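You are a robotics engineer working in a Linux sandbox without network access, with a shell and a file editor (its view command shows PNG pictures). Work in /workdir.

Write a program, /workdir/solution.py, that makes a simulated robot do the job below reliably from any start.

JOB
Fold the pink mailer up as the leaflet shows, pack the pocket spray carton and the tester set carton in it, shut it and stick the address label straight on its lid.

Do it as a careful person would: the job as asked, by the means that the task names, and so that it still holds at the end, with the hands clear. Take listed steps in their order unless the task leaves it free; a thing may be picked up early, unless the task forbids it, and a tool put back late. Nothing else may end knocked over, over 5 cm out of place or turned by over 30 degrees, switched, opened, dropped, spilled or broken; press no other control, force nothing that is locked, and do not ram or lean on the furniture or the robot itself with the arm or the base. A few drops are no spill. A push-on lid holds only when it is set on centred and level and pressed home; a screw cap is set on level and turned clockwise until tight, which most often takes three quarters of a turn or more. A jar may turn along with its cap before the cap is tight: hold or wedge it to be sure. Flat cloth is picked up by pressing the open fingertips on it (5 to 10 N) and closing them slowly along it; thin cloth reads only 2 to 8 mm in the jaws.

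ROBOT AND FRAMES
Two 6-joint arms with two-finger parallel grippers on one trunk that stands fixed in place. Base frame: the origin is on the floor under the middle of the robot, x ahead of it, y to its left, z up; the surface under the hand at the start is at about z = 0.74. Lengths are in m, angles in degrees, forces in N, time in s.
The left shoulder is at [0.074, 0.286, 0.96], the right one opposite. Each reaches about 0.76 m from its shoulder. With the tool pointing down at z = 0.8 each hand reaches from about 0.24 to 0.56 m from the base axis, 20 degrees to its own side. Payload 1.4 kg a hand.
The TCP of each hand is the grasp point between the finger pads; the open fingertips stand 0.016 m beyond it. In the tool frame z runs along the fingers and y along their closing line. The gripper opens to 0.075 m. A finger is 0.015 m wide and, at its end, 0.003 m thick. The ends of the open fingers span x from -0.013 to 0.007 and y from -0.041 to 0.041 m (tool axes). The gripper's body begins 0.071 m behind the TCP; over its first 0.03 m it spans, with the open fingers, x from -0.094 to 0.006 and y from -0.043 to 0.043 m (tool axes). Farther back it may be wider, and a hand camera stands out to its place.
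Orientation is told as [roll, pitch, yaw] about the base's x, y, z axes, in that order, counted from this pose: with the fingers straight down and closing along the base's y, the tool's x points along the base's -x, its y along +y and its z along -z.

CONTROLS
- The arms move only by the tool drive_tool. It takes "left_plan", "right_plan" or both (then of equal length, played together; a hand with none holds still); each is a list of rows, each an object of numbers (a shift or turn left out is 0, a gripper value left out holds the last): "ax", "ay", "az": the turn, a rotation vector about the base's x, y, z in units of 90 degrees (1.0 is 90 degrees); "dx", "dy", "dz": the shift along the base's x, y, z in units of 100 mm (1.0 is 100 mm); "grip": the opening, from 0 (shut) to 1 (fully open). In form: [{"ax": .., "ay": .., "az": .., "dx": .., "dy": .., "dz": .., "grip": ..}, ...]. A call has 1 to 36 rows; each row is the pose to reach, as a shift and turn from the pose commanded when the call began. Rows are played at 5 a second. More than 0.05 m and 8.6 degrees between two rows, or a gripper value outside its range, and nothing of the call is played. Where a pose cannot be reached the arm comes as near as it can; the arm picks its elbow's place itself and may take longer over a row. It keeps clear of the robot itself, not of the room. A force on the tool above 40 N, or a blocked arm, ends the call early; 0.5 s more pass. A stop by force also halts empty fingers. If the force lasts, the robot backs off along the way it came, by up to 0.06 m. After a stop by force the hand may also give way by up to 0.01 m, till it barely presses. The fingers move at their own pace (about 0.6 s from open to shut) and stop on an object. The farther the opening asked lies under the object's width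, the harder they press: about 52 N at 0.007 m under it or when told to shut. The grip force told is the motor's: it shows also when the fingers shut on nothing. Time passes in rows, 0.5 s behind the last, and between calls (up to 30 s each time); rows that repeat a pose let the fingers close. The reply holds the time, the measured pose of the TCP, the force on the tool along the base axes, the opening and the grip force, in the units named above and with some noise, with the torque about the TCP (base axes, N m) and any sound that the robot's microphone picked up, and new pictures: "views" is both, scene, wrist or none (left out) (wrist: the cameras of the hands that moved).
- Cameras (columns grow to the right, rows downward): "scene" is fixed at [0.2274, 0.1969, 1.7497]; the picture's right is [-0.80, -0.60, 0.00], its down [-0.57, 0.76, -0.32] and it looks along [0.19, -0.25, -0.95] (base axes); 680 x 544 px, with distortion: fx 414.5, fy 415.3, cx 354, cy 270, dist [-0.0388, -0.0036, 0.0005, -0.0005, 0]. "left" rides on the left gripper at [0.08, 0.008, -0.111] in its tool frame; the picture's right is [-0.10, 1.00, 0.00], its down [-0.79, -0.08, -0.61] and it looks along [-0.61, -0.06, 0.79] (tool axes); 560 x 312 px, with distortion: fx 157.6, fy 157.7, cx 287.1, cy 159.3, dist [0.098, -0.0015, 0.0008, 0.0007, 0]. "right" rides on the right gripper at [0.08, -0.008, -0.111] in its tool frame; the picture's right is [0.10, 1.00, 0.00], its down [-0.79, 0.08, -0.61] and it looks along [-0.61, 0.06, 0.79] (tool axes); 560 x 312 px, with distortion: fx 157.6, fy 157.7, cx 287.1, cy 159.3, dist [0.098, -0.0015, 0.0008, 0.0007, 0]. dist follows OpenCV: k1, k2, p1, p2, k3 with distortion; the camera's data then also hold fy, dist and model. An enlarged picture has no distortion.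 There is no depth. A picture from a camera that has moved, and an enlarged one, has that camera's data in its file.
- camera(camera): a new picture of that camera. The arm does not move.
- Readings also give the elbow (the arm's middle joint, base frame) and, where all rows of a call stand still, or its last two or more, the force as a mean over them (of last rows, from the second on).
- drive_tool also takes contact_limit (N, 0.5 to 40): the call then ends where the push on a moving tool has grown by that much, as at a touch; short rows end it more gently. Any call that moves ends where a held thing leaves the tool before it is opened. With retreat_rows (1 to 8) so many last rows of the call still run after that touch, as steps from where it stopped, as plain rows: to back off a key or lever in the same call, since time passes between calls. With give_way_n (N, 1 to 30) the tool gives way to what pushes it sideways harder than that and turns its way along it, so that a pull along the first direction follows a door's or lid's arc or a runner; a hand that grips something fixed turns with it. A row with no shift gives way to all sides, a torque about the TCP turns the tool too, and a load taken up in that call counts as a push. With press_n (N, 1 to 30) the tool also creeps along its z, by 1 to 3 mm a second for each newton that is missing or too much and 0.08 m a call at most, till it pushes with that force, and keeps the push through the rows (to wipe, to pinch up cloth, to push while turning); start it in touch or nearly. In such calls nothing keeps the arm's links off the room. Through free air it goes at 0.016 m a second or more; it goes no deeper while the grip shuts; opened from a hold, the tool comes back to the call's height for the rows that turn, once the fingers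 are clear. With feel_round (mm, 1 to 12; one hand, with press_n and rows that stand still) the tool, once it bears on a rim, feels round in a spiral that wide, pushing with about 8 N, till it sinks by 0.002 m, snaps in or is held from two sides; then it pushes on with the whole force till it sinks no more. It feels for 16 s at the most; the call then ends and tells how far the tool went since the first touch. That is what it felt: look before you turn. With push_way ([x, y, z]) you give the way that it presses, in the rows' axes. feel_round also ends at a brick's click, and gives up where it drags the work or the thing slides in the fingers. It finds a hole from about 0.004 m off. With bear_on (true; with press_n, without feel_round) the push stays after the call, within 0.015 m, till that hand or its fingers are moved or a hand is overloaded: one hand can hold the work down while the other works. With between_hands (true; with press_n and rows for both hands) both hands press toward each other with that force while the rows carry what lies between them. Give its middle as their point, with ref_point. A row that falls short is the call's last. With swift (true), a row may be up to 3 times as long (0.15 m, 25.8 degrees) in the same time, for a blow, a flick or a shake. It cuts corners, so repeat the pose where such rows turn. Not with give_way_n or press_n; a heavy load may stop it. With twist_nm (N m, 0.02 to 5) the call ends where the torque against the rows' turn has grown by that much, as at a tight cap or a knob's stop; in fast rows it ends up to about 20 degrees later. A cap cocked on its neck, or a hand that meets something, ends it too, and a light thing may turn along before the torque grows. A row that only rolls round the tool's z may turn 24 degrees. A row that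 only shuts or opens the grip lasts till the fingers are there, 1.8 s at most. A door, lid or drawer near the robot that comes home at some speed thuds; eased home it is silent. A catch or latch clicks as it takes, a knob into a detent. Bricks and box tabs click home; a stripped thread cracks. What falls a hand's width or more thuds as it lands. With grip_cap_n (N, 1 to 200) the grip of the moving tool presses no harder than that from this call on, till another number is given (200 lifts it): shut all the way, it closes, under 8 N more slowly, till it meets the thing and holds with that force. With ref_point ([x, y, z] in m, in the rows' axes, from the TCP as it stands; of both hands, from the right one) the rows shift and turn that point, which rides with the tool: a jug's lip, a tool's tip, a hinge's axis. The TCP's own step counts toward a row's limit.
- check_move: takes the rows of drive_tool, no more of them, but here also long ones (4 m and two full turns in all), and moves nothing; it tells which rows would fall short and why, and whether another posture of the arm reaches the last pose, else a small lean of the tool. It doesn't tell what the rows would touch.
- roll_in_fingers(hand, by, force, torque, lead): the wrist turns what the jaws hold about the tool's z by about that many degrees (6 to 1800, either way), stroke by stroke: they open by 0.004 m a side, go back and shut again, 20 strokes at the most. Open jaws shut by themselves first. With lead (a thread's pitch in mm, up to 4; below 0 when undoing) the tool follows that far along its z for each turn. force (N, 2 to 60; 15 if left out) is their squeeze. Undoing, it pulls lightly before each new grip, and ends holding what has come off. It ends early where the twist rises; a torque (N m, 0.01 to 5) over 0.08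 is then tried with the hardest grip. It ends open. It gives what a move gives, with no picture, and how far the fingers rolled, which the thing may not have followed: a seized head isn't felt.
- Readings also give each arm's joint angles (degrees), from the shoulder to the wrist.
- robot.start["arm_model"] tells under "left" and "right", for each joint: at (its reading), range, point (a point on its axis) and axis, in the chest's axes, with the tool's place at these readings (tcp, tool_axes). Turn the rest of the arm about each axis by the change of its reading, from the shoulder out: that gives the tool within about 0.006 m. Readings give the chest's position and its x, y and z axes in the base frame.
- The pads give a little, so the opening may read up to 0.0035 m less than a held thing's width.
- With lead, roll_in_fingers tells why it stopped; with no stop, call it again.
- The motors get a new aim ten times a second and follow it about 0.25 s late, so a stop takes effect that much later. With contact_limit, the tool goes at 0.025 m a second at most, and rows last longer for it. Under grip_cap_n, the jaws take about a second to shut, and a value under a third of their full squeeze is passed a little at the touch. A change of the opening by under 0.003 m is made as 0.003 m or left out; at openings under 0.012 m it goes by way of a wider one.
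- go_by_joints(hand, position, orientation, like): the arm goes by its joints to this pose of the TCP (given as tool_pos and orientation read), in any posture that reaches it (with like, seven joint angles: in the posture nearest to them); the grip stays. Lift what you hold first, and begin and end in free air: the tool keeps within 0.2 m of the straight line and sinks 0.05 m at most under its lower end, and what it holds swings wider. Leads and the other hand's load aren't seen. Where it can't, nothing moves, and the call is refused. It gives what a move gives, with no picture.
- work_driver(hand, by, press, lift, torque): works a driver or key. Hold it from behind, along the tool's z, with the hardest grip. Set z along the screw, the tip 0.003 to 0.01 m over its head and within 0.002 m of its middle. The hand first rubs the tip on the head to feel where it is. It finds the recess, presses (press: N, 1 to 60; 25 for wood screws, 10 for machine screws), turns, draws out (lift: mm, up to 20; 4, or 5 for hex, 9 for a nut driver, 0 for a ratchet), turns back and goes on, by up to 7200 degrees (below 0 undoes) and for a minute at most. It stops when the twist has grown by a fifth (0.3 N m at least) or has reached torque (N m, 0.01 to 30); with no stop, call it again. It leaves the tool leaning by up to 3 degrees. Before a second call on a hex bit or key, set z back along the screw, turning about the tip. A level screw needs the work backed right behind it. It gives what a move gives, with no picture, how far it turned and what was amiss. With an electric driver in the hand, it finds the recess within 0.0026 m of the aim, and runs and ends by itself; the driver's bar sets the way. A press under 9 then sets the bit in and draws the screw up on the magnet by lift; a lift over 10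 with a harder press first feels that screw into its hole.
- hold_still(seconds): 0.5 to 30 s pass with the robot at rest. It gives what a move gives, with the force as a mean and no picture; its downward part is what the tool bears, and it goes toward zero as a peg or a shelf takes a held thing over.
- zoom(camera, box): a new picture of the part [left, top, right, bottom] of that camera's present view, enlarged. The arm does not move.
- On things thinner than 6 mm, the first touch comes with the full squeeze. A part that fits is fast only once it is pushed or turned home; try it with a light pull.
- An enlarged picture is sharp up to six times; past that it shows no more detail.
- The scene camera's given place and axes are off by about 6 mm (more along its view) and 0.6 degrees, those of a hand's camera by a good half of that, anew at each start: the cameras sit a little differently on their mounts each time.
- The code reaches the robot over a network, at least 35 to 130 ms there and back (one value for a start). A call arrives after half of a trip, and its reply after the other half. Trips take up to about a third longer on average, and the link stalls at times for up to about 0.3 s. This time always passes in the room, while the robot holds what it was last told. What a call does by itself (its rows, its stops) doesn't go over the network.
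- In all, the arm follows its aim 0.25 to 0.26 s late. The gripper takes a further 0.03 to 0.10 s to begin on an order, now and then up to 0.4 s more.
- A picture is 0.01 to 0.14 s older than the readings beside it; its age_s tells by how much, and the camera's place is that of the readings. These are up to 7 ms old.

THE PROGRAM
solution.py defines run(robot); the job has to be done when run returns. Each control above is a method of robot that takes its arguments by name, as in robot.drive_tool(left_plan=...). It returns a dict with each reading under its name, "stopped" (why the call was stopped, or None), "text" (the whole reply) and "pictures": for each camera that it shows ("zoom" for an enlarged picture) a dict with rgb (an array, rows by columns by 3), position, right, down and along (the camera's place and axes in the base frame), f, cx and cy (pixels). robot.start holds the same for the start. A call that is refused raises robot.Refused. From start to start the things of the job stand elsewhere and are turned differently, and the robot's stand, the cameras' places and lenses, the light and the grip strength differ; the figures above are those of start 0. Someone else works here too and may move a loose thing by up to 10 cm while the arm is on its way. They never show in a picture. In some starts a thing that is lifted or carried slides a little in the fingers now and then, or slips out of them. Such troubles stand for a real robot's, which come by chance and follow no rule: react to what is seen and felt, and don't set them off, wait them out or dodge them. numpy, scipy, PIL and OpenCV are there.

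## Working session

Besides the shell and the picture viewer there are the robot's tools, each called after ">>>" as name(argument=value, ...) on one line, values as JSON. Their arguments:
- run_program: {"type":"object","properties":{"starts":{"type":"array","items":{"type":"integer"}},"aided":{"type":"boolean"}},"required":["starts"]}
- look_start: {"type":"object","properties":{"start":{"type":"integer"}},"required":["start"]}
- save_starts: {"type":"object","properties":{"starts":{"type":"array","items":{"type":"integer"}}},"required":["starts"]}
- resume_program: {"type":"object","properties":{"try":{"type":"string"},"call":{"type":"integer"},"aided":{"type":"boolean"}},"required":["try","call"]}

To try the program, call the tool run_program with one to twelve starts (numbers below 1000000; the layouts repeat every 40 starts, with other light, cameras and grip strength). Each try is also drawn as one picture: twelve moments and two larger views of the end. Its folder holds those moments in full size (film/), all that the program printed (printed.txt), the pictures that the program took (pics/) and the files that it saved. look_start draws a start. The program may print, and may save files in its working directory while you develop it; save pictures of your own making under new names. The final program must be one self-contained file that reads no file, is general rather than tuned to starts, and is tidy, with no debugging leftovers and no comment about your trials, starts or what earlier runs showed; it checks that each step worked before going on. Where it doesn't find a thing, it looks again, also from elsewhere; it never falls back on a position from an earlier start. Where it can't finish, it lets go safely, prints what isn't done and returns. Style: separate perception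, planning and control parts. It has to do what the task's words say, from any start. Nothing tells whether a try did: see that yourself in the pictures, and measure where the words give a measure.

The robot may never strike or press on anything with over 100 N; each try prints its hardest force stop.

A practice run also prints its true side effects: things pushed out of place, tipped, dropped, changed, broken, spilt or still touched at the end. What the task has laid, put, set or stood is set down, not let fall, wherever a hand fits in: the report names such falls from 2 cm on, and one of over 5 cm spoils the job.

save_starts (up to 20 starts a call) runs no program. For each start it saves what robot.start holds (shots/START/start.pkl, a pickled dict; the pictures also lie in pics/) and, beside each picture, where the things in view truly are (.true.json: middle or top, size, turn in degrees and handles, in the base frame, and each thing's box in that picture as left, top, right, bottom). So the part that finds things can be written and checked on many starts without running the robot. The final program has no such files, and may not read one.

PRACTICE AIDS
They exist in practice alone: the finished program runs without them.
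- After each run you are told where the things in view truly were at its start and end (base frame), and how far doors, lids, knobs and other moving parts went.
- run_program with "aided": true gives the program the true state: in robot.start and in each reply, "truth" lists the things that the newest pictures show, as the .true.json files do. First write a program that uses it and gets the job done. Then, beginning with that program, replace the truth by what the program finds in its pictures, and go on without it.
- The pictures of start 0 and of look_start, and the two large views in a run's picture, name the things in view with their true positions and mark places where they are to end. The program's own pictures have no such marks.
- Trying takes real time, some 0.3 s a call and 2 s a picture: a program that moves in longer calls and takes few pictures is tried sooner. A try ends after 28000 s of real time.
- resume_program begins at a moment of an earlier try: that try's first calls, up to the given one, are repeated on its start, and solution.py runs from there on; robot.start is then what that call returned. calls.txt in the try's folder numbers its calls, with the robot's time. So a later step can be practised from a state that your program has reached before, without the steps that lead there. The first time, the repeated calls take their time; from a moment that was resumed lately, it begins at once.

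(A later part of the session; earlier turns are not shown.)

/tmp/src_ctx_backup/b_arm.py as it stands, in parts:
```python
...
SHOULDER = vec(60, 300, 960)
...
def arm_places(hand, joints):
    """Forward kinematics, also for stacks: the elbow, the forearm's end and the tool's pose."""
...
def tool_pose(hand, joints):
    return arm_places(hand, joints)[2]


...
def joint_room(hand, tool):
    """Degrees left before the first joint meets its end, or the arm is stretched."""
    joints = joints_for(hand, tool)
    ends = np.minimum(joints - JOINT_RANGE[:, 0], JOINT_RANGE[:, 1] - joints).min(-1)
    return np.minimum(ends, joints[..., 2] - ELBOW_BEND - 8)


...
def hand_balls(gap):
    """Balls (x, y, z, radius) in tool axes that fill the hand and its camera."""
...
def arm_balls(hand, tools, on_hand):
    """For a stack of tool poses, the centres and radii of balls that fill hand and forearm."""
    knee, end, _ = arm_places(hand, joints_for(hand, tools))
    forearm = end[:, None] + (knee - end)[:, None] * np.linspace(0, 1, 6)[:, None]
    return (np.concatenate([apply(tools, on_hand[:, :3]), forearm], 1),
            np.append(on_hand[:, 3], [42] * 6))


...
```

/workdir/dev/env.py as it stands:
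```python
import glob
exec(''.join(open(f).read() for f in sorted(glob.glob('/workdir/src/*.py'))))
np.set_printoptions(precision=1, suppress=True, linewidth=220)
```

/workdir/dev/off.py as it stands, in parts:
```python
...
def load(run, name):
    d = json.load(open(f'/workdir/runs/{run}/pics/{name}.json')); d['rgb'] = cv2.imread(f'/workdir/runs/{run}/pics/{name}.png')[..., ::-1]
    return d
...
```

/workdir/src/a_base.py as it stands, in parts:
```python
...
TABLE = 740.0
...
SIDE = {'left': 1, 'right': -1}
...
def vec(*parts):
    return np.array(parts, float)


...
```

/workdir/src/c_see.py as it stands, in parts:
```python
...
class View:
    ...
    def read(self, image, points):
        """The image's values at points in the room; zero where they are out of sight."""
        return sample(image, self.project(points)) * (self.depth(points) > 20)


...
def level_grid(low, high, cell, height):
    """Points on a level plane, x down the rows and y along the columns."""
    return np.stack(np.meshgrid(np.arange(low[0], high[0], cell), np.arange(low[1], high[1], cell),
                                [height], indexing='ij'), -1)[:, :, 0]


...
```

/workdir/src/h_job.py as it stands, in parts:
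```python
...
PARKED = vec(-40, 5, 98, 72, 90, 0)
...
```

```bash
cd /workdir; cat src/c_see.py
```

```text
# ============================================================== perception: pictures

GREEN, PINK, GREY = vec(-0.24, -0.16), vec(0.30, 0.04), vec(0, 0)
TABLE_LIGHT = 4.3


def hues(rgb, gains=1.0):
    """Redness, blueness and lightness as logarithms, and red less green."""
    soft = cv2.GaussianBlur(np.asarray(rgb, np.float32), (0, 0), 0.7)
    red, green, blue = np.moveaxis((soft + 5) * np.float32(gains), 2, 0)
    return np.log(red / green), np.log(blue / green), np.log((red + green + blue) / 3), red - green


def white_balance(rgb):
    """Gains that bring the green table, the pink blank and grey things to their usual colours."""
    redness, blueness, light, _ = hues(rgb)
    casts = np.arange(-0.4, 0.41, 0.01)
    score = 0
    for hue in (GREEN, PINK, GREY):
        counts = np.histogram2d(redness.ravel(), blueness.ravel(), casts + hue[:, None])[0]
        score = score + np.log(cv2.GaussianBlur(counts, (0, 0), 2) + 3)
    red, blue = casts[list(np.unravel_index(score.argmax(), score.shape))] + GREEN
    table = np.hypot(redness - red, blueness - blue) < 0.07
    if not table.any():
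        return np.ones(3)
    red, blue, bright = (np.median(image[table]) for image in (redness, blueness, light))
    return np.exp(TABLE_LIGHT - bright + vec(GREEN[0] - red, 0, GREEN[1] - blue))


class View:
    """A picture, the place of its camera and the colours that tell things apart."""

    def __init__(self, picture, gains):
        self.rgb = np.asarray(picture['rgb'])
        axes = np.stack([picture['right'], picture['down'], picture['along']], 1)
        self.told = pose(vec(*picture['position']) * 1000, Rotation.from_matrix(axes).as_matrix())
        self.frame = self.told
        self.focal = vec(picture['f'], picture.get('fy', picture['f']))
        self.centre = vec(picture['cx'], picture['cy'])
        self.distortion = picture.get('dist')
        self.hand = self.reading = self.gap = None
        redness, blueness, self.light, self.flush = hues(self.rgb, gains)
        violet = blueness > 0.1 + 0.6 * redness
        plain = (redness > -0.13) & (redness < 0.15)
        paper = cv2.morphologyEx(np.uint8(plain & (self.light > 4.75)), cv2.MORPH_CLOSE, np.ones((7, 7))) > 0
        self.colours = {
            'green': (redness < -0.13) & (blueness < -0.03) & (self.light > 3.3),
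            'pink': (redness > 0.17) & (blueness > -0.22) & ~violet & (self.light > 3.3),
            'purple': (redness > 0.1) & violet & (self.light > 3.8),
            'orange': (redness > 0.25) & (blueness < -0.35) & (self.light > 3.8),
            'white': plain & paper,
            'dark': plain & ~paper & (self.light < 4.6)}
        self.clear = np.ones(self.light.shape, np.uint8)

    def project(self, points, frame=None):
        local = apply(inverse(self.frame if frame is None else frame), points)
        x, y = np.moveaxis(local[..., :2] / np.maximum(local[..., 2:], 5), -1, 0)
        if self.distortion is not None:
            k1, k2, p1, p2 = self.distortion[:4]
            r2 = np.minimum(x * x + y * y, 6)
            scale = 1 + k1 * r2 + k2 * r2 * r2
            x, y = (x * scale + 2 * p1 * x * y + p2 * (r2 + 2 * x * x),
                    y * scale + p1 * (r2 + 2 * y * y) + 2 * p2 * x * y)
        return np.stack([x, y], -1) * self.focal + self.centre

    def depth(self, points):
        return (points - self.frame[:3, 3]) @ self.frame[:3, 2]

    def box_round(self, points, border=6):
        pixels = self.project(points)
        size = vec(*self.light.shape[::-1])
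        return [*np.clip(pixels.min(0) - border, 0, size - 20),
                *np.clip(pixels.max(0) + border, 20, size)]

    def cover(self, polygons):
        """The pixels that polygons in the room cover."""
        mask = np.zeros(self.light.shape, np.uint8)
        for polygon in polygons:
            if self.depth(polygon).max() > 20:
                cv2.fillPoly(mask, [np.round(self.project(polygon) * 8).astype(np.int32)], 1, shift=3)
        return mask

    def hide_behind(self, centres, radii):
        """Leave out what these balls hide."""
        ahead = self.depth(centres) > radii
        rays = centres[ahead] - self.frame[:3, 3]
        first = np.cross(rays, self.frame[:3, 0])
        axes = np.stack([first, np.cross(rays, first)], 1)
        axes *= radii[ahead, None, None] / np.linalg.norm(axes, axis=2, keepdims=True)
        self.clear &= 1 - self.cover(centres[ahead, None] + arc((0, 0), 1.1, 0, 324, 10) @ axes)

    def background(self, colour):
        """Where there is surely no thing of this colour."""
        others = {'white': ('pink', 'dark'), 'pink': ('white',)}.get(colour, ('pink',))
        return np.any([self.colours[other] for other in ('green', *others)], 0)

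    def votes(self, colour):
        return (np.float32(self.colours[colour]) - self.background(colour)) * self.clear

    def read(self, image, points):
        """The image's values at points in the room; zero where they are out of sight."""
        return sample(image, self.project(points)) * (self.depth(points) > 20)


def sample(image, pixels):
    pixels = np.asarray(pixels, np.float32)
    if not pixels.size:
        return pixels[..., 0]
    grid = pixels.reshape(-1, 1, 2) if pixels.ndim < 3 else pixels
    return cv2.remap(np.float32(image), grid, None, cv2.INTER_LINEAR).reshape(pixels.shape[:-1])


def level_grid(low, high, cell, height):
    """Points on a level plane, x down the rows and y along the columns."""
    return np.stack(np.meshgrid(np.arange(low[0], high[0], cell), np.arange(low[1], high[1], cell),
                                [height], indexing='ij'), -1)[:, :, 0]


def nudge(values, centre=vec(0, 0, 0)):
    """A small rigid motion: three shifts, then three turns about a centre."""
    return pose(values[:3]) @ about(centre, values[3:6])


def flat_shift(values):
    return pose((values[0], values[1], 0), turn((0, 0, values[2])))


def solve(misfit, start, spread, scale=np.inf, rounds=3):
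    """Robust least squares with a Gaussian prior. Gives the values and their information."""
    values = np.array(start, float)
    weights = np.asarray(spread, float) ** -2
    for _ in range(rounds):
        errors = misfit(values)
        slopes = np.stack([(misfit(values + step) - errors) / 0.02
                           for step in np.eye(len(values)) * 0.02], 1)
        trusted = slopes.T / (1 + (errors / scale) ** 2)
        information = trusted @ slopes + np.diag(weights)
        values -= np.linalg.solve(information, trusted @ errors + weights * values)
    return values, information


# ============================================================== perception: things

CELL = 4.0
WORK_AREA = vec(130, -620), vec(780, 520)


class Face:
    """A flat polygon with points along its edges and all over it."""

    def __init__(self, outline):
        self.outline = outline = np.array(outline, float)
        self.edge, self.ways = along_edges(outline, 4)
        self.middle = outline.mean(0)
        axes = np.linalg.svd(outline - self.middle)[2]
        self.axes, self.normal = axes[:2], axes[2]
        self.hull = ConvexHull((outline - self.middle) @ self.axes.T).equations
        size = abs(outline - self.middle).max() * 1.5
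        grid = self.middle + level_grid((-size, -size), (size, size), CELL, 0).reshape(-1, 3) @ axes
        self.spots = grid[self.holds(grid)]

    def holds(self, points):
        flat = (points - self.middle) @ self.axes.T
        return (flat @ self.hull[:, :2].T + self.hull[:, 2] < 0).all(1)

    def hides(self, eye, points):
        here, there = (eye - self.middle) @ self.normal, (points - self.middle) @ self.normal
        crossing = eye + (points - eye) * (here / (here - there + 1e-9))[:, None]
        return (there * np.sign(here) < -CARD) & self.holds(crossing)


class Shape:
    """What a thing looks like: faces of one colour, which folds may move."""

    def __init__(self, colour, outlines, thickness=0.0, frames=None):
        self.colour, self.thickness = colour, thickness
        self.faces = {name: Face(outline) for name, outline in outlines.items()}
        self.frames = frames or (lambda base, folds: dict.fromkeys(outlines, base))

    @classmethod
    def slab(cls, colour, size):
        top = np.array([(-1, -1, 1), (1, -1, 1), (1, 1, 1), (-1, 1, 1)]) * size * (0.5, 0.5, 1)
        outlines = {'top': top}
        for k in range(4 if size[2] else 0):
            outlines[k] = [top[k - 1], top[k], top[k] * (1, 1, 0), top[k - 1] * (1, 1, 0)]
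        return cls(colour, outlines)

    def points(self, part, base, folds):
        return np.vstack([apply(frame, getattr(self.faces[name], part))
                          for name, frame in self.frames(base, folds).items()])

    def silhouette(self, view, frames):
        return view.cover(apply(frames[name], face.edge) for name, face in self.faces.items())


MAILER = Shape('pink', {name: panel.outline for name, panel in PANELS.items()}, CARD, panel_frames)
SHAPES = {'spray': Shape.slab('purple', CARTONS['spray']), 'tester': Shape.slab('orange', CARTONS['tester']),
          'label': Shape.slab('white', vec(*LABEL, 0))}


def around(base, reach):
    return base[:2, 3] - reach, base[:2, 3] + reach


def search(views, shape, yaws, area=WORK_AREA, height=TABLE, folds={}):
    """Rough pose of a level thing by the votes of its colour, and how well it matches (up to 1)."""
    spots = shape.points('spots', np.eye(4), folds)
    weights = np.ones(len(spots))
    if np.ptp(spots[:, 2]) < 20:
        near = level_grid(spots.min(0) - 30, spots.max(0) + 30, CELL, spots[:, 2].max()).reshape(-1, 3)
        halo = near[abs(cKDTree(spots[:, :2]).query(near[:, :2])[0] - 16) < 8]
        spots, weights = np.vstack([spots, halo]), np.append(weights, [-0.5] * len(halo))
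    levels = np.round(spots[:, 2] / 9) * 9
    half = int(np.linalg.norm(spots[:, :2], axis=1).max() / CELL) + 2
    charts = {}
    for level in np.unique(levels):
        grid = level_grid(area[0] - half * CELL, area[1] + half * CELL, CELL, height + level)
        votes = np.float32([view.read(view.votes(shape.colour), grid) for view in views])
        charts[level] = votes.sum(0) / np.maximum(abs(votes).sum(0), 1)
    best = (None, -np.inf)
    for yaw in yaws:
        cells = np.round((spots @ turn((0, 0, yaw)).T)[:, :2] / CELL).astype(int) + half
        scores = 0
        for level, chart in charts.items():
            template = np.zeros((2 * half + 1,) * 2, np.float32)
            np.add.at(template, tuple(cells[levels == level].T), weights[levels == level])
            scores = scores + cv2.matchTemplate(chart, template, cv2.TM_CCORR) / abs(weights).sum()
        if scores.max() > best[1]:
            place = area[0] + CELL * np.array(np.unravel_index(scores.argmax(), scores.shape))
            best = (pose((*place, height), turn((0, 0, yaw))), scores.max())
    return best


def agreement(views, shape, base, folds={}):
    """How far the colours that are seen bear out a pose, from -1 to 1; near 0 if few are seen."""
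    spots = shape.points('spots', base, folds)
    votes = np.array([view.read(view.votes(shape.colour), spots) for view in views])
    return votes.sum() / max(abs(votes).sum(), len(spots) / 6)


def edge_normals(view, points, ways):
    pixels = view.project(points)
    normals = (view.project(points + ways) - pixels)[:, ::-1] * (1, -1)
    return pixels, normals / (np.linalg.norm(normals, axis=1, keepdims=True) + 1e-9)


def strongest_step(steps, allowed, offsets):
    """Place and size of the best step along each search line, near ones preferred."""
    score = steps * allowed * (1 - 0.3 * abs(offsets) / offsets[-1])
    line = np.arange(len(steps))
    best = np.clip(score.argmax(1), 1, len(offsets) - 2)
    before, at, after = (steps[line, best + k] for k in (-1, 0, 1))
    fine = np.clip(0.5 * (before - after) / np.minimum(before - 2 * at + after, -1e-6), -1, 1)
    return offsets[best] + fine * (offsets[1] - offsets[0]), score[line, best]


def match_outline(view, shape, frames, reach):
    """Where the outline really lies, within `reach` mm: for each face its points, pixels, normals."""
    mask, matches = shape.silhouette(view, frames), {}
    contrast = np.exp(view.light) if shape.colour == 'white' else view.flush
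    own, other = view.colours[shape.colour], view.background(shape.colour) * view.clear
    for name, face in shape.faces.items():
        points = apply(frames[name], face.edge)
        pixels, normals = edge_normals(view, points, face.ways @ frames[name][:3, :3].T)
        outward = sample(mask, pixels - 2.5 * normals) - sample(mask, pixels + 2.5 * normals)
        used = (abs(outward) > 0.9) & (view.read(view.clear, points) > 0.99)
        if not used.any():
            continue
        points, pixels, normals = points[used], pixels[used], (normals * np.sign(outward)[:, None])[used]
        span = int(np.clip(reach * view.focal[0] / np.median(view.depth(points)), 3, 60))
        offsets = np.arange(-span - 3, span + 3.1, 0.5)
        lines = pixels[:, None] + normals[:, None] * offsets[:, None]
        values = sample(contrast, lines)
        allowed = (sample(own, lines)[:, :-12] > 0.5) & (sample(other, lines)[:, 12:] > 0.5)
        shift, size = strongest_step(values[:, 4:-8] - values[:, 8:-4], allowed, offsets[6:-6])
        outer = np.sign(dot(view.project(points + frames[name][:3, :3] @ face.normal) - pixels, normals))
        local = face.edge[used] + outer[:, None] * face.normal * shape.thickness / 2
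        found = size > 6
        if found.any():
            matches[name] = (local[found], (pixels + normals * shift[:, None])[found], normals[found])
    return matches


def fit_outline(views, shape, model, spread, reach):
    """Fit the values for which `model` gives a pose and folds.

    Gives the values, their information and the number of outline points that agree."""
    values, information, agreed = np.zeros(len(spread)), None, 0
    for part in (1, 0.75, 0.5, 0.3, 0.15, 0.1):
        frames = shape.frames(*model(values))
        matches = [(view, name, *match) for view in views
                   for name, match in match_outline(view, shape, frames, reach * part).items()]
        if sum(len(match[2]) for match in matches) < 12:
            return values, information, 0

        def misfit(trial):
            frames = shape.frames(*model(trial))
            return np.concatenate([dot(view.project(apply(frames[name], local)) - pixels, normals)
                                   for view, name, local, pixels, normals in matches])

        scale = max(0.7, np.median(abs(misfit(values))) * 1.5, 3 * part)
        values, information = solve(misfit, values, spread, scale, rounds=2)
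        agreed = int((abs(misfit(values)) < 1.5).sum())
    return values, information, agreed


def refine(views, shape, base, folds={}, loose={}, reach=14):
    """A closer pose of a thing, its folds with the `loose` ones fitted, and the points that agree."""
    def model(values):
        return base @ flat_shift(values), {**folds, **{
            name: folds.get(name, 0) + change for name, change in zip(loose, values[3:])}}

    values, _, agreed = fit_outline(views, shape, model, [reach / 4, reach / 4, reach / 8, *loose.values()], reach)
    return *model(values), agreed


def locate(views, shape, base, folds={}, loose={}):
    """Pose and folds of a thing last known at `base`, also if it was moved; None if it isn't seen."""
    found = refine(views, shape, base, folds, loose)
    if agreement(views, shape, *found[:2]) < 0.93:
        rough = search(views, shape, yaw_of(base) + np.arange(-36, 37, 6), around(base, 124),
                       base[2, 3], folds)[0]
        other = refine(views, shape, rough, folds, loose)
        if agreement(views, shape, *other[:2]) > agreement(views, shape, *found[:2]) + 0.03:
            found = other
    return found[:2] if agreement(views, shape, *found[:2]) > 0.7 and found[2] >= 20 else None


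def was_moved(views, shape, base, folds={}):
    """Whether pictures from close by, which may show little of a thing, speak against its pose."""
    spots = shape.points('spots', base, folds)
    votes = np.array([view.read(view.votes(shape.colour), spots) for view in views])
    found, _, agreed = refine(views, shape, base, folds)
    return (votes < 0).sum() > 0.12 * max(abs(votes).sum(), 60) or (agreed > 25 and apart(found, base, 50) > 10)


def fold_evidence(view, base, folds):
    """How well a picture bears out the mailer's shape: the area of the right colour, and its edges."""
    frames = panel_frames(base, folds)
    pixel = view.depth(base[:3, 3]) / view.focal[0]
    area = (view.votes('pink') * MAILER.silhouette(view, frames)).sum() * pixel ** 2
    points = np.vstack([apply(frames[name], face.edge) for name, face in MAILER.faces.items()])
    ways = np.vstack([face.ways @ frames[name][:3, :3].T for name, face in MAILER.faces.items()])
    seen = view.read(view.clear, points) > 0.99
    for name, face in MAILER.faces.items():
        back = inverse(frames[name])
        seen &= ~face.hides(apply(back, view.frame[:3, 3]), apply(back, points))
    pixels, normals = edge_normals(view, points[seen], ways[seen])
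    across = sample(view.light, pixels[:, None] + normals[:, None] * np.arange(-3.0, 4)[:, None])
    steps = abs(across[:, 2:] - across[:, :-2]).max(1)
    return area / 40 + (np.minimum(steps / 0.12, 1) - 0.4).sum()


def fit_fold(view, base, folds, loose, creases, angles):
    """Pose and folds of the mailer when some creases, all alike, may stand at any of these angles."""
    fits = []
    for place, others in filter(None, [(base, folds), locate([view], MAILER, base, folds, loose)]):
        best = max(({**others, **dict.fromkeys(creases, angle)} for angle in angles),
                   key=lambda trial: fold_evidence(view, place, trial))
        fits.append(refine([view], MAILER, place, best, loose)[:2])
    return max(fits, key=lambda fit: fold_evidence(view, *fit))


class Table:
    """The table's near and left edges, and the distance to what stands at its back."""

    LOW, HIGH, BACK = vec(60, -560), vec(900, 620), 470

    def __init__(self, views, covered):
        grid = level_grid(self.LOW, self.HIGH, CELL, TABLE)
        green = np.any([view.read(view.colours['green'], grid) > 0.9 for view in views], 0)
        free = cv2.morphologyEx(np.uint8(green), cv2.MORPH_OPEN, np.ones((3, 3)))
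        self.near = grid[np.argmax(free.sum(1) > 30), 0, 0]
        self.left = grid[0, ::-1][np.argmax(free.sum(0)[::-1] > 30), 1]
        for block in covered:
            free |= block.distance(grid) < 14
        blocked = (free == 0) & (grid[..., 0] > self.BACK) & (grid[..., 1] < self.left - 10)
        blocked = cv2.morphologyEx(np.uint8(blocked), cv2.MORPH_OPEN, np.ones((21, 21)))
        self.room = CELL * (cv2.distanceTransform(1 - blocked, cv2.DIST_L2, 5)
                            - cv2.distanceTransform(blocked, cv2.DIST_L2, 5))

    def distance(self, points):
        cells = np.clip((points[..., :2] - self.LOW) / CELL, 0, vec(*self.room.shape) - 1).astype(int)
        return self.room[cells[..., 0], cells[..., 1]] + np.maximum(points[..., 2] - TABLE, 0) / 5

    def inset(self, points):
        return np.minimum(points[..., 0] - self.near, self.left - points[..., 1])


# ============================================================== perception: the robot's own errors


def camera_place(view, tool, mount):
    on_hand = inverse(view.reading) @ view.told
    return tool @ nudge(mount, on_hand[:3, 3]) @ on_hand


def camera_from_blank(view, base):
    """Where the camera is if the flat blank lies at `base`, with its information; or None."""
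    centre = base[:3, 3]
    values, information, agreed = fit_outline(
        [view], MAILER, lambda values: (inverse(nudge(values, centre)) @ base, {}),
        vec(12, 12, 12, 4, 4, 4), 30)
    return (nudge(values, centre) @ view.frame, information) if agreed >= 70 else None


def fingertip_pixels(view):
    """The outermost pixel of each open finger in a hand camera's enlarged picture."""
    on_hand = inverse(view.reading) @ view.told
    found = []
    for s in (1, -1):
        corner = vec(3.5, s * (view.gap / 2 + 1.5), 14.5)
        guess, root = view.project([corner, corner + (0, s * 1.5, -15)], on_hand)
        dark = cv2.morphologyEx(np.uint8(view.colours['dark']), cv2.MORPH_OPEN, np.ones((3, 3)))
        labels = cv2.connectedComponents(dark)[1]
        rows, columns = np.nonzero(labels)
        near = np.hypot(columns - guess[0], rows - guess[1]) < 70
        if near.sum() < 200:
            continue
        finger = np.bincount(labels[rows[near], columns[near]]).argmax()
        pixels = np.stack([columns, rows], 1)[near & (labels[rows, columns] == finger)]
        way = unit(guess - root)
        ahead = pixels @ way
        end = pixels[ahead > ahead.max() - 4].mean(0)
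        end = end + way * (ahead.max() - end @ way)
        beyond = end + np.array(arc((0, 0), 14, -70, 70, 7)) @ [way, way[::-1] * (1, -1)]
        if sample(view.colours['pink'], beyond).min() > 0.5 and np.linalg.norm(end - guess) < 45:
            found.append((corner, end))
    return found


class Survey:
    """Finds the errors of the joints and cameras from pictures of the flat blank."""

    SCENE, BLANK = vec(7, 7, 10, 0.7, 0.7, 0.7), vec(80, 80, 8)
    ARM = vec(1.2, 1.5, 1.5, 2, 2, 2, 3, 3, 3, 0.4, 0.4, 0.4)
    PLAY = vec(1.3, 1.6, 1.0, 0.22, 0.22, 0.25)

    def __init__(self, rig):
        self.rig = rig
        self.values = np.zeros(30)
        self.placings, self.sightings, self.fingertips = [], [], []

    @property
    def blank(self):
        return self.placings[-1] @ flat_shift(self.values[-3:])

    def blank_lies_at(self, base):
        self.placings.append(base)
        self.values = np.append(self.values, (0, 0, 0))

    def forget_placing(self):
        self.sightings = [entry for entry in self.sightings if entry[1] < len(self.placings) - 1]

    def add_picture(self, view, rough=False):
        """Use a picture of the blank, `rough` if its camera's place is in doubt; False if it won't do."""
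        base = self.blank
        if rough:
            base = search([view], MAILER, yaw_of(base) + np.arange(-12, 13, 4), around(base, 110))[0]
        fit = camera_from_blank(view, base)
        if fit is None:
            return False
        frame, information = fit
        covariance = np.linalg.inv(information)
        if view.hand:
            lever = np.eye(6)
            lever[:3, 3:] = np.cross(np.eye(3), view.reading[:3, 3] - base[:3, 3]) * np.pi / 180
            covariance += lever @ np.diag(self.PLAY ** 2) @ lever.T
        whiten = np.linalg.cholesky(np.linalg.inv(covariance)).T
        self.sightings.append((view, len(self.placings) - 1, inverse(base) @ frame, whiten))
        return True

    def add_fingertips(self, view):
        self.fingertips += [(view, corner, pixel) for corner, pixel in fingertip_pixels(view)]

    @staticmethod
    def of_arm(values, hand):
        first = 6 + 12 * HANDS.index(hand)
        return values[first:first + 6], values[first + 6:first + 12]

    def misfit(self, values):
        errors = []
        for view, placing, seen, whiten in self.sightings:
            base = self.placings[placing] @ flat_shift(values[30 + 3 * placing:])
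            if view.hand:
                offsets, mount = self.of_arm(values, view.hand)
                frame = camera_place(view, self.rig[view.hand].shifted(view.reading, offsets), mount)
            else:
                frame = nudge(values, view.told[:3, 3]) @ view.told
            off, centre = base @ seen @ inverse(frame), base[:3, 3]
            errors.append(whiten @ np.append(apply(off, centre) - centre, turn_of(off[:3, :3])))
        for view, corner, pixel in self.fingertips:
            on_hand = camera_place(view, np.eye(4), self.of_arm(values, view.hand)[1])
            errors.append((view.project(corner, on_hand) - pixel) / 2)
        return np.concatenate(errors)

    def settle(self):
        spread = np.concatenate([self.SCENE, self.ARM, self.ARM] + [self.BLANK] * len(self.placings))
        self.values = solve(self.misfit, self.values, spread, scale=4, rounds=2)[0]
        for hand in HANDS:
            self.rig[hand].recalibrate(*self.of_arm(self.values, hand))
        self.rig.scene_error = nudge(self.values, self.rig.scene_place)
```

```bash
cd /workdir; cat src/b_arm.py | sed -n 1,134p; cat src/e_plan.py
```

```text
# ============================================================== the robot's shape

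FULL_GAP = 75.0
TIP = vec(1, 0, 16)
WRIST = vec(-44, 0, -166)
SHOULDER = vec(60, 300, 960)
UPPER_ARM, FOREARM, WRIST_LINK, ELBOW_BEND = 264.0, 252.2, 74.0, 13.76
JOINT_RANGE = np.array([[-148, 173], [-88, 118], [2, 175], [-88, 88], [2, 178], [-118, 118]])
UP = vec(0, 0, 1)


def arm_places(hand, joints):
    """Forward kinematics, also for stacks: the elbow, the forearm's end and the tool's pose."""
    s = SIDE[hand]
    swing, lift, elbow, pitch, side, roll = np.moveaxis(np.asarray(joints, float)[..., None], -2, 0)
    out = cosd(swing) * (1, 0, 0) - s * sind(swing) * (0, 1, 0)
    fore, bend = lift + elbow - ELBOW_BEND, lift + elbow + pitch
    link = out * sind(bend) + UP * cosd(bend)
    knee = SHOULDER * (1, s, 1) + out * (20 + UPPER_ARM * sind(lift)) + UP * UPPER_ARM * cosd(lift)
    end = knee + FOREARM * (out * sind(fore) + UP * cosd(fore))
    z = link * sind(side) + s * cosd(side) * np.cross(UP, out)
    x = out * cosd(bend) - UP * sind(bend)
    x = x * cosd(roll) - s * sind(roll) * np.cross(z, x)
    tool = np.zeros(x.shape[:-1] + (4, 4))
    tool[..., :3, :3] = np.stack([x, np.cross(z, x), z], -1)
    tool[..., :3, 3], tool[..., 3, 3] = end + link * WRIST_LINK - tool[..., :3, :3] @ WRIST, 1
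    return knee, end, tool


def tool_pose(hand, joints):
    return arm_places(hand, joints)[2]


def joints_for(hand, tool):
    """Inverse kinematics, also for stacks; out of reach, it gives the stretched arm."""
    s = SIDE[hand]
    wrist = apply(tool, WRIST) - SHOULDER * (1, s, 1)
    out = wrist * (1, 1, 0) / np.hypot(wrist[..., :1], wrist[..., 1:2])
    z = tool[..., :3, 2]
    bend = np.degrees(np.arctan2(dot(z, out), z[..., 2])) % 360
    far = dot(wrist, out) - 20 - WRIST_LINK * sind(bend)
    high = wrist[..., 2] - WRIST_LINK * cosd(bend)
    spread = (far ** 2 + high ** 2 - UPPER_ARM ** 2 - FOREARM ** 2) / (2 * UPPER_ARM * FOREARM)
    knee = np.arccos(np.clip(spread, -1, 1))
    lift = np.degrees(np.arctan2(far, high)
                      - np.arctan2(FOREARM * np.sin(knee), UPPER_ARM + FOREARM * np.cos(knee)))
    elbow = np.degrees(knee) + ELBOW_BEND
    x = out * cosd(bend)[..., None] - UP * sind(bend)[..., None]
    side = np.arccos(np.clip(s * dot(z, np.cross(UP, out)), -1, 1))
    roll = np.arctan2(dot(tool[..., :3, 0], np.cross(z, x)), dot(tool[..., :3, 0], x))
    return np.stack([-s * np.degrees(np.arctan2(out[..., 1], out[..., 0])), lift, elbow,
                     bend - lift - elbow, np.degrees(side), -s * np.degrees(roll)], -1)


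def joint_room(hand, tool):
    """Degrees left before the first joint meets its end, or the arm is stretched."""
    joints = joints_for(hand, tool)
    ends = np.minimum(joints - JOINT_RANGE[:, 0], JOINT_RANGE[:, 1] - joints).min(-1)
    return np.minimum(ends, joints[..., 2] - ELBOW_BEND - 8)


def pointing(way, camera):
    """Tool axes with the fingers along `way` and the hand's camera on the side of `camera`."""
    z = unit(way)
    x = unit(np.asarray(camera, float) - z * (z @ camera))
    return np.stack([x, np.cross(z, x), z], 1)


def lean(hand, inward=0.0, forward=0.0, yaw=0.0):
    """Tool axes with the fingers tilted from straight down towards the middle and ahead."""
    s = SIDE[hand]
    return turn((-s * inward, 0, 0)) @ turn((0, -forward, 0)) @ turn((0, 0, s * yaw)) @ DOWN


def within_reach(hand, tool, room=8):
    """The pose, drawn towards the arm's own place as far as is needed to reach it."""
    way = unit((vec(300, SIDE[hand] * 280, 0) - tool[:3, 3]) * (1, 1, 0))
    options = [pose(way * shift) @ tool for shift in range(0, 300, 10)]
    return next((option for option in options if joint_room(hand, option) >= room), options[-1])


def tip_at(point, rotation, across=0.0):
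    """The tool pose with the fingertips at a point, or the spot `across` from their middle."""
    return pose(point - rotation @ (TIP + (0, across, 0)), rotation)


def tip_slopes(hand, joints):
    """How the fingertips move with each joint, in metres per radian."""
    tips = apply(tool_pose(hand, joints + np.eye(7, 6) * 0.01), TIP)
    return (tips[:6] - tips[6]).T / np.radians(0.01) / 1000


def within_range(joints, room=3):
    return np.clip(joints, JOINT_RANGE[:, 0] + room, JOINT_RANGE[:, 1] - room)


def hand_balls(gap):
    """Balls (x, y, z, radius) in tool axes that fill the hand and its camera."""
    finger = [(1, 12, 5.5), (-3, 0, 8), (-4, -15, 11), (-22, -16, 10), (-8, -36, 14),
              (-36, -36, 14), (-9, -55, 16), (-42, -55, 16), (-78, -55, 15)]
    wide = max(43, gap / 2 + 28) - 15
    return np.array(
        [(x, s * (gap / 2 + radius * (0.4 - z / 110)), z, radius)
         for x, z, radius in finger for s in (1, -1)]
        + [(x, y, -73, 16) for x in (-80, -56, -32, -8) for y in (-wide, 0, wide)]
        + [(-44, 0, -105, 31), (-44, 0, -132, 31), (*WRIST, 46),
           (25, 0, -100, 12), (55, 0, -112, 12), (85, 0, -118, 24)])


def arm_balls(hand, tools, on_hand):
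    """For a stack of tool poses, the centres and radii of balls that fill hand and forearm."""
    knee, end, _ = arm_places(hand, joints_for(hand, tools))
    forearm = end[:, None] + (knee - end)[:, None] * np.linspace(0, 1, 6)[:, None]
    return (np.concatenate([apply(tools, on_hand[:, :3]), forearm], 1),
            np.append(on_hand[:, 3], [42] * 6))


class Stop:
    """A point on a hand's way: pose, opening, the force to exert, speed to it and rest there."""

    def __init__(self, tool=None, gap=None, push=(0, 0, 0), speed=120.0, rest=0.0):
        self.tool, self.gap, self.push = tool, gap, np.asarray(push, float)
        self.speed, self.rest = speed, rest

    def but(self, **changes):
        return Stop(**{**vars(self), **changes})

    def placed(self, frame):
        return self.but(tool=frame @ self.tool, push=frame[:3, :3] @ self.push)

    def moved(self, shift, **changes):
        return self.but(tool=pose(shift) @ self.tool, **changes)


# ============================================================== planning: room to move

MARGIN = 22.0
GUARD_BALL = (-44, 0, -75, 58)


class Block:
    """A box in the room; `frame` is at its middle."""

    def __init__(self, frame, size):
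        self.frame, self.size = frame, vec(*size)

    @classmethod
    def standing(cls, place, size):
        return cls(place @ pose(UP * size[2] / 2), size)

    def distance(self, points):
        beyond = abs(apply(inverse(self.frame), points)) - self.size / 2
        return np.linalg.norm(np.maximum(beyond, 0), axis=-1) + np.minimum(beyond.max(-1), 0)


TABLE_TOP = Block(pose((500, 0, TABLE - 200)), (3000, 3000, 400))
TRUNK = Block(pose((0, 0, 660)), (320, 1200, 390))


def mailer_blocks(base, folds):
    blocks = []
    for name, frame in panel_frames(base, folds).items():
        low, high = PANELS[name].outline.min(0), PANELS[name].outline.max(0)
        blocks.append(Block(frame @ pose((low + high) / 2), high - low + UP * CARD))
    return blocks


def thing_block(name, place):
    """A carton's block, or for the label that of its feeder."""
    if name == 'label':
        return Block.standing(place @ pose((0, FEEDER_BEHIND_LABEL, -FEEDER[2])), FEEDER)
    return Block.standing(place, CARTONS[name])


class Room:
    """What one arm must keep clear of: blocks, the robot's trunk and the other arm."""

    def __init__(self, hand, on_hand, blocks, other=None):
        self.hand, self.blocks, self.other = hand, blocks, other
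        self.on_hand = np.vstack([GUARD_BALL, on_hand])

    def clearances(self, tools):
        """For each pose of a stack, the distance to each thing; the trunk comes last."""
        centres, radii = arm_balls(self.hand, tools, self.on_hand)
        found = [(block.distance(centres[:, 1:]) - radii[1:]).min(1) for block in self.blocks]
        if self.other:
            spans = np.linalg.norm(centres[:, :, None] - self.other[0][0], axis=-1)
            found.append((spans - radii[:, None] - self.other[1]).min((1, 2)))
        found.append((TRUNK.distance(centres) - radii).min(1))
        return np.stack(found, 1)


def by_joints(hand, corners):
    """Tool poses close together on straight lines in joint space through the corners."""
    joints = [corners[0]]
    for start, end in zip(corners, corners[1:]):
        tips = apply(tool_pose(hand, [start, end]), TIP)
        count = int(max(abs(end - start).max() / 6.5, np.linalg.norm(tips[1] - tips[0]) / 32)) + 1
        joints += list(np.linspace(start, end, count + 1)[1:])
    return tool_pose(hand, joints)


def ways_out(hand, tool, height):
    """Joint-space corners of a few ways from a pose up to a height over the table."""
    tip, ways = apply(tool, TIP), []
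    for aside in (vec(0, 0, 0), tool[:3, 2] * -60, vec(-70, 0, 0), vec(-20, SIDE[hand] * 100, 0)):
        rise = max(0.0, TABLE + height - tip[2] - aside[2])
        shifts = [aside + UP * rise * part for part in np.linspace(0, 1, int(rise / 55) + 2)]
        joints = joints_for(hand, np.array([pose(shift) @ tool for shift in shifts]))
        corners = [joints_for(hand, tool), *within_range(joints, 5)]
        ways.append([corner for k, corner in enumerate(corners)
                     if k == 0 or abs(corner - corners[k - 1]).max() > 0.01])
    return ways


def plan_travel(room, start, goal):
    """Paths of tool poses from start to goal, the clear and short ones first."""
    hand, options = room.hand, []
    ends = room.clearances(np.array([start, goal]))
    for height in (0, 60, 110, 180, 260):
        for out in ways_out(hand, start, height):
            for back in ways_out(hand, goal, height):
                path = by_joints(hand, out + back[::-1])
                steps = np.linalg.norm(np.diff(apply(path, [TIP, WRIST]), axis=0), axis=2).max(1)
                gone = np.append(0, np.cumsum(steps))[:, None]
                needed = np.minimum(np.minimum(ends[0] + gone / 6, ends[1] + (gone[-1] - gone) / 6),
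                                    MARGIN) - 3
                lacks = np.maximum(needed - room.clearances(path), 0).max(0)
                lack = lacks.max() + 3 * lacks[-1]
                options.append((lack * 200 + gone[-1, 0], lack, path[1:]))
        if sum(lack == 0 for _, lack, _ in options) >= 3:
            break
    return [path for _, _, path in sorted(options, key=lambda option: option[0])]
```

View /workdir/shots/2/pics/000_scene.png

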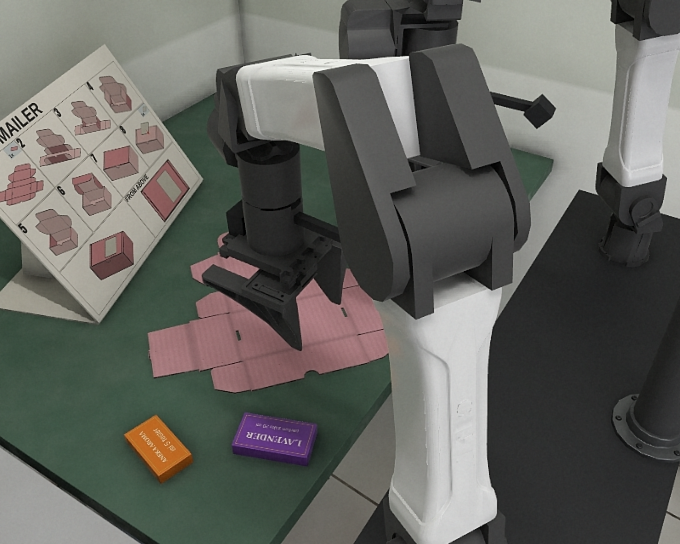

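```bash
cd /workdir; cat > /tmp/pk.py <<'E'
exec(open('/workdir/dev/off.py').read())
import itertools
def balls(hand, j):
    knee,end,tool=arm_places(hand,j); c,r=arm_balls(hand,tool[None],hand_balls(75))
    sh=SHOULDER*(1,SIDE[hand],1); up=sh+(knee-sh)*np.linspace(0,1,6)[:,None]
    return np.vstack([c[0],up]),np.append(r,[45]*6)
G=level_grid((230,-200),(560,300),40,TABLE).reshape(-1,3)
def occ(hand,j,eye):
    c,r=balls(hand,j); d=G-eye; d/=np.linalg.norm(d,axis=1,keepdims=True)
    return (np.linalg.norm(np.cross((c-eye)[None],d[:,None]),axis=2)<r).any(1).mean()
eyes={}
for s in range(20):
    try: eyes[s]=np.array(pickle.load(open(f'/workdir/shots/{s}/start.pkl','rb'))['pictures']['scene']['position'])*1000
    except Exception as e: print(s,e)
for s,e in eyes.items(): print(s,e.round(),round(occ('left',PARKED,e),2),round(occ('right',PARKED,e),2),end=' | ')
print()
for s in (2,9):
    res=[]
    for sw,li,z in itertools.product((-100,-80,-60,-40,-20),(-60,-40,-20,5,30,45,60),(900,960,1050)):
        el=min(range(20,170,3),key=lambda e:abs(tool_pose('left',vec(sw,li,e,175-li-e,90,0))[2,3]-z))
        j=vec(sw,li,el,175-li-el,90,0); t=tool_pose('left',j)
        if abs(t[2,3]-z)>20 or joint_room('left',t)<5: continue
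        res.append((round(occ('left',j,eyes[s]),2),j.tolist(),t[:3,3].round().tolist()))
    for r in sorted(res)[:9]: print(s,r)
E
python /tmp/pk.py
```

```text
0 [ 227.  197. 1750.] 0.0 0.0 | 1 [ 409.  967. 1788.] 0.12 0.0 | 2 [   3.  552. 1435.] 0.72 0.0 | 3 [ 450. -466. 1780.] 0.0 0.0 | 4 [ -62. -299. 2079.] 0.0 0.0 | 5 [ 205.  152. 1783.] 0.0 0.0 | 6 [ 230. -106. 1774.] 0.0 0.0 | 7 [  82.  -85. 1763.] 0.0 0.0 | 8 [-109.  -36. 2080.] 0.0 0.0 | 9 [ 133. 1290. 1965.] 0.48 0.0 | 10 [ 284.  300. 1742.] 0.0 0.0 | 11 [ 208.  126. 1779.] 0.0 0.0 | 12 [ 166.  -85. 2123.] 0.0 0.0 | 13 [ 241.  201. 1791.] 0.0 0.0 | 14 [  30.  -17. 1716.] 0.0 0.0 | 15 [ 186.  -21. 1827.] 0.0 0.0 | 16 [  71.  175. 2114.] 0.0 0.0 | 17 [  62.  -65. 1698.] 0.0 0.0 | 18 [ 329. -103. 1861.] 0.0 0.0 | 19 [  64.  -29. 2110.] 0.0 0.0 | 
2 (np.float64(0.0), [-100.0, 30.0, 71.0, 74.0, 90.0, 0.0], [-6.0, 675.0, 958.0])
2 (np.float64(0.0), [-100.0, 30.0, 83.0, 62.0, 90.0, 0.0], [-6.0, 672.0, 905.0])
2 (np.float64(0.0), [-100.0, 45.0, 47.0, 83.0, 90.0, 0.0], [-15.0, 724.0, 955.0])
2 (np.float64(0.0), [-100.0, 45.0, 59.0, 71.0, 90.0, 0.0], [-16.0, 729.0, 903.0])
2 (np.float64(0.0), [-100.0, 60.0, 32.0, 83.0, 90.0, 0.0], [-22.0, 765.0, 900.0])
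2 (np.float64(0.0), [-80.0, 60.0, 32.0, 83.0, 90.0, 0.0], [142.0, 765.0, 900.0])
2 (np.float64(0.01), [-80.0, 45.0, 47.0, 83.0, 90.0, 0.0], [135.0, 724.0, 955.0])
2 (np.float64(0.01), [-80.0, 45.0, 59.0, 71.0, 90.0, 0.0], [136.0, 729.0, 903.0])
2 (np.float64(0.03), [-60.0, 60.0, 32.0, 83.0, 90.0, 0.0], [296.0, 709.0, 900.0])
9 (np.float64(0.0), [-100.0, -60.0, 152.0, 83.0, 90.0, 0.0], [57.0, 315.0, 900.0])
9 (np.float64(0.0), [-100.0, -40.0, 134.0, 81.0, 90.0, 0.0], [47.0, 375.0, 962.0])
9 (np.float64(0.0), [-100.0, -40.0, 149.0, 66.0, 90.0, 0.0], [46.0, 377.0, 896.0])
9 (np.float64(0.0), [-100.0, -20.0, 125.0, 70.0, 90.0, 0.0], [32.0, 457.0, 960.0])
9 (np.float64(0.0), [-100.0, -20.0, 140.0, 55.0, 90.0, 0.0], [34.0, 447.0, 895.0])
9 (np.float64(0.0), [-100.0, 5.0, 104.0, 66.0, 90.0, 0.0], [13.0, 567.0, 957.0])
9 (np.float64(0.0), [-100.0, 5.0, 116.0, 54.0, 90.0, 0.0], [15.0, 557.0, 905.0])
9 (np.float64(0.0), [-100.0, 30.0, 71.0, 74.0, 90.0, 0.0], [-6.0, 675.0, 958.0])
9 (np.float64(0.0), [-100.0, 30.0, 83.0, 62.0, 90.0, 0.0], [-6.0, 672.0, 905.0])
```

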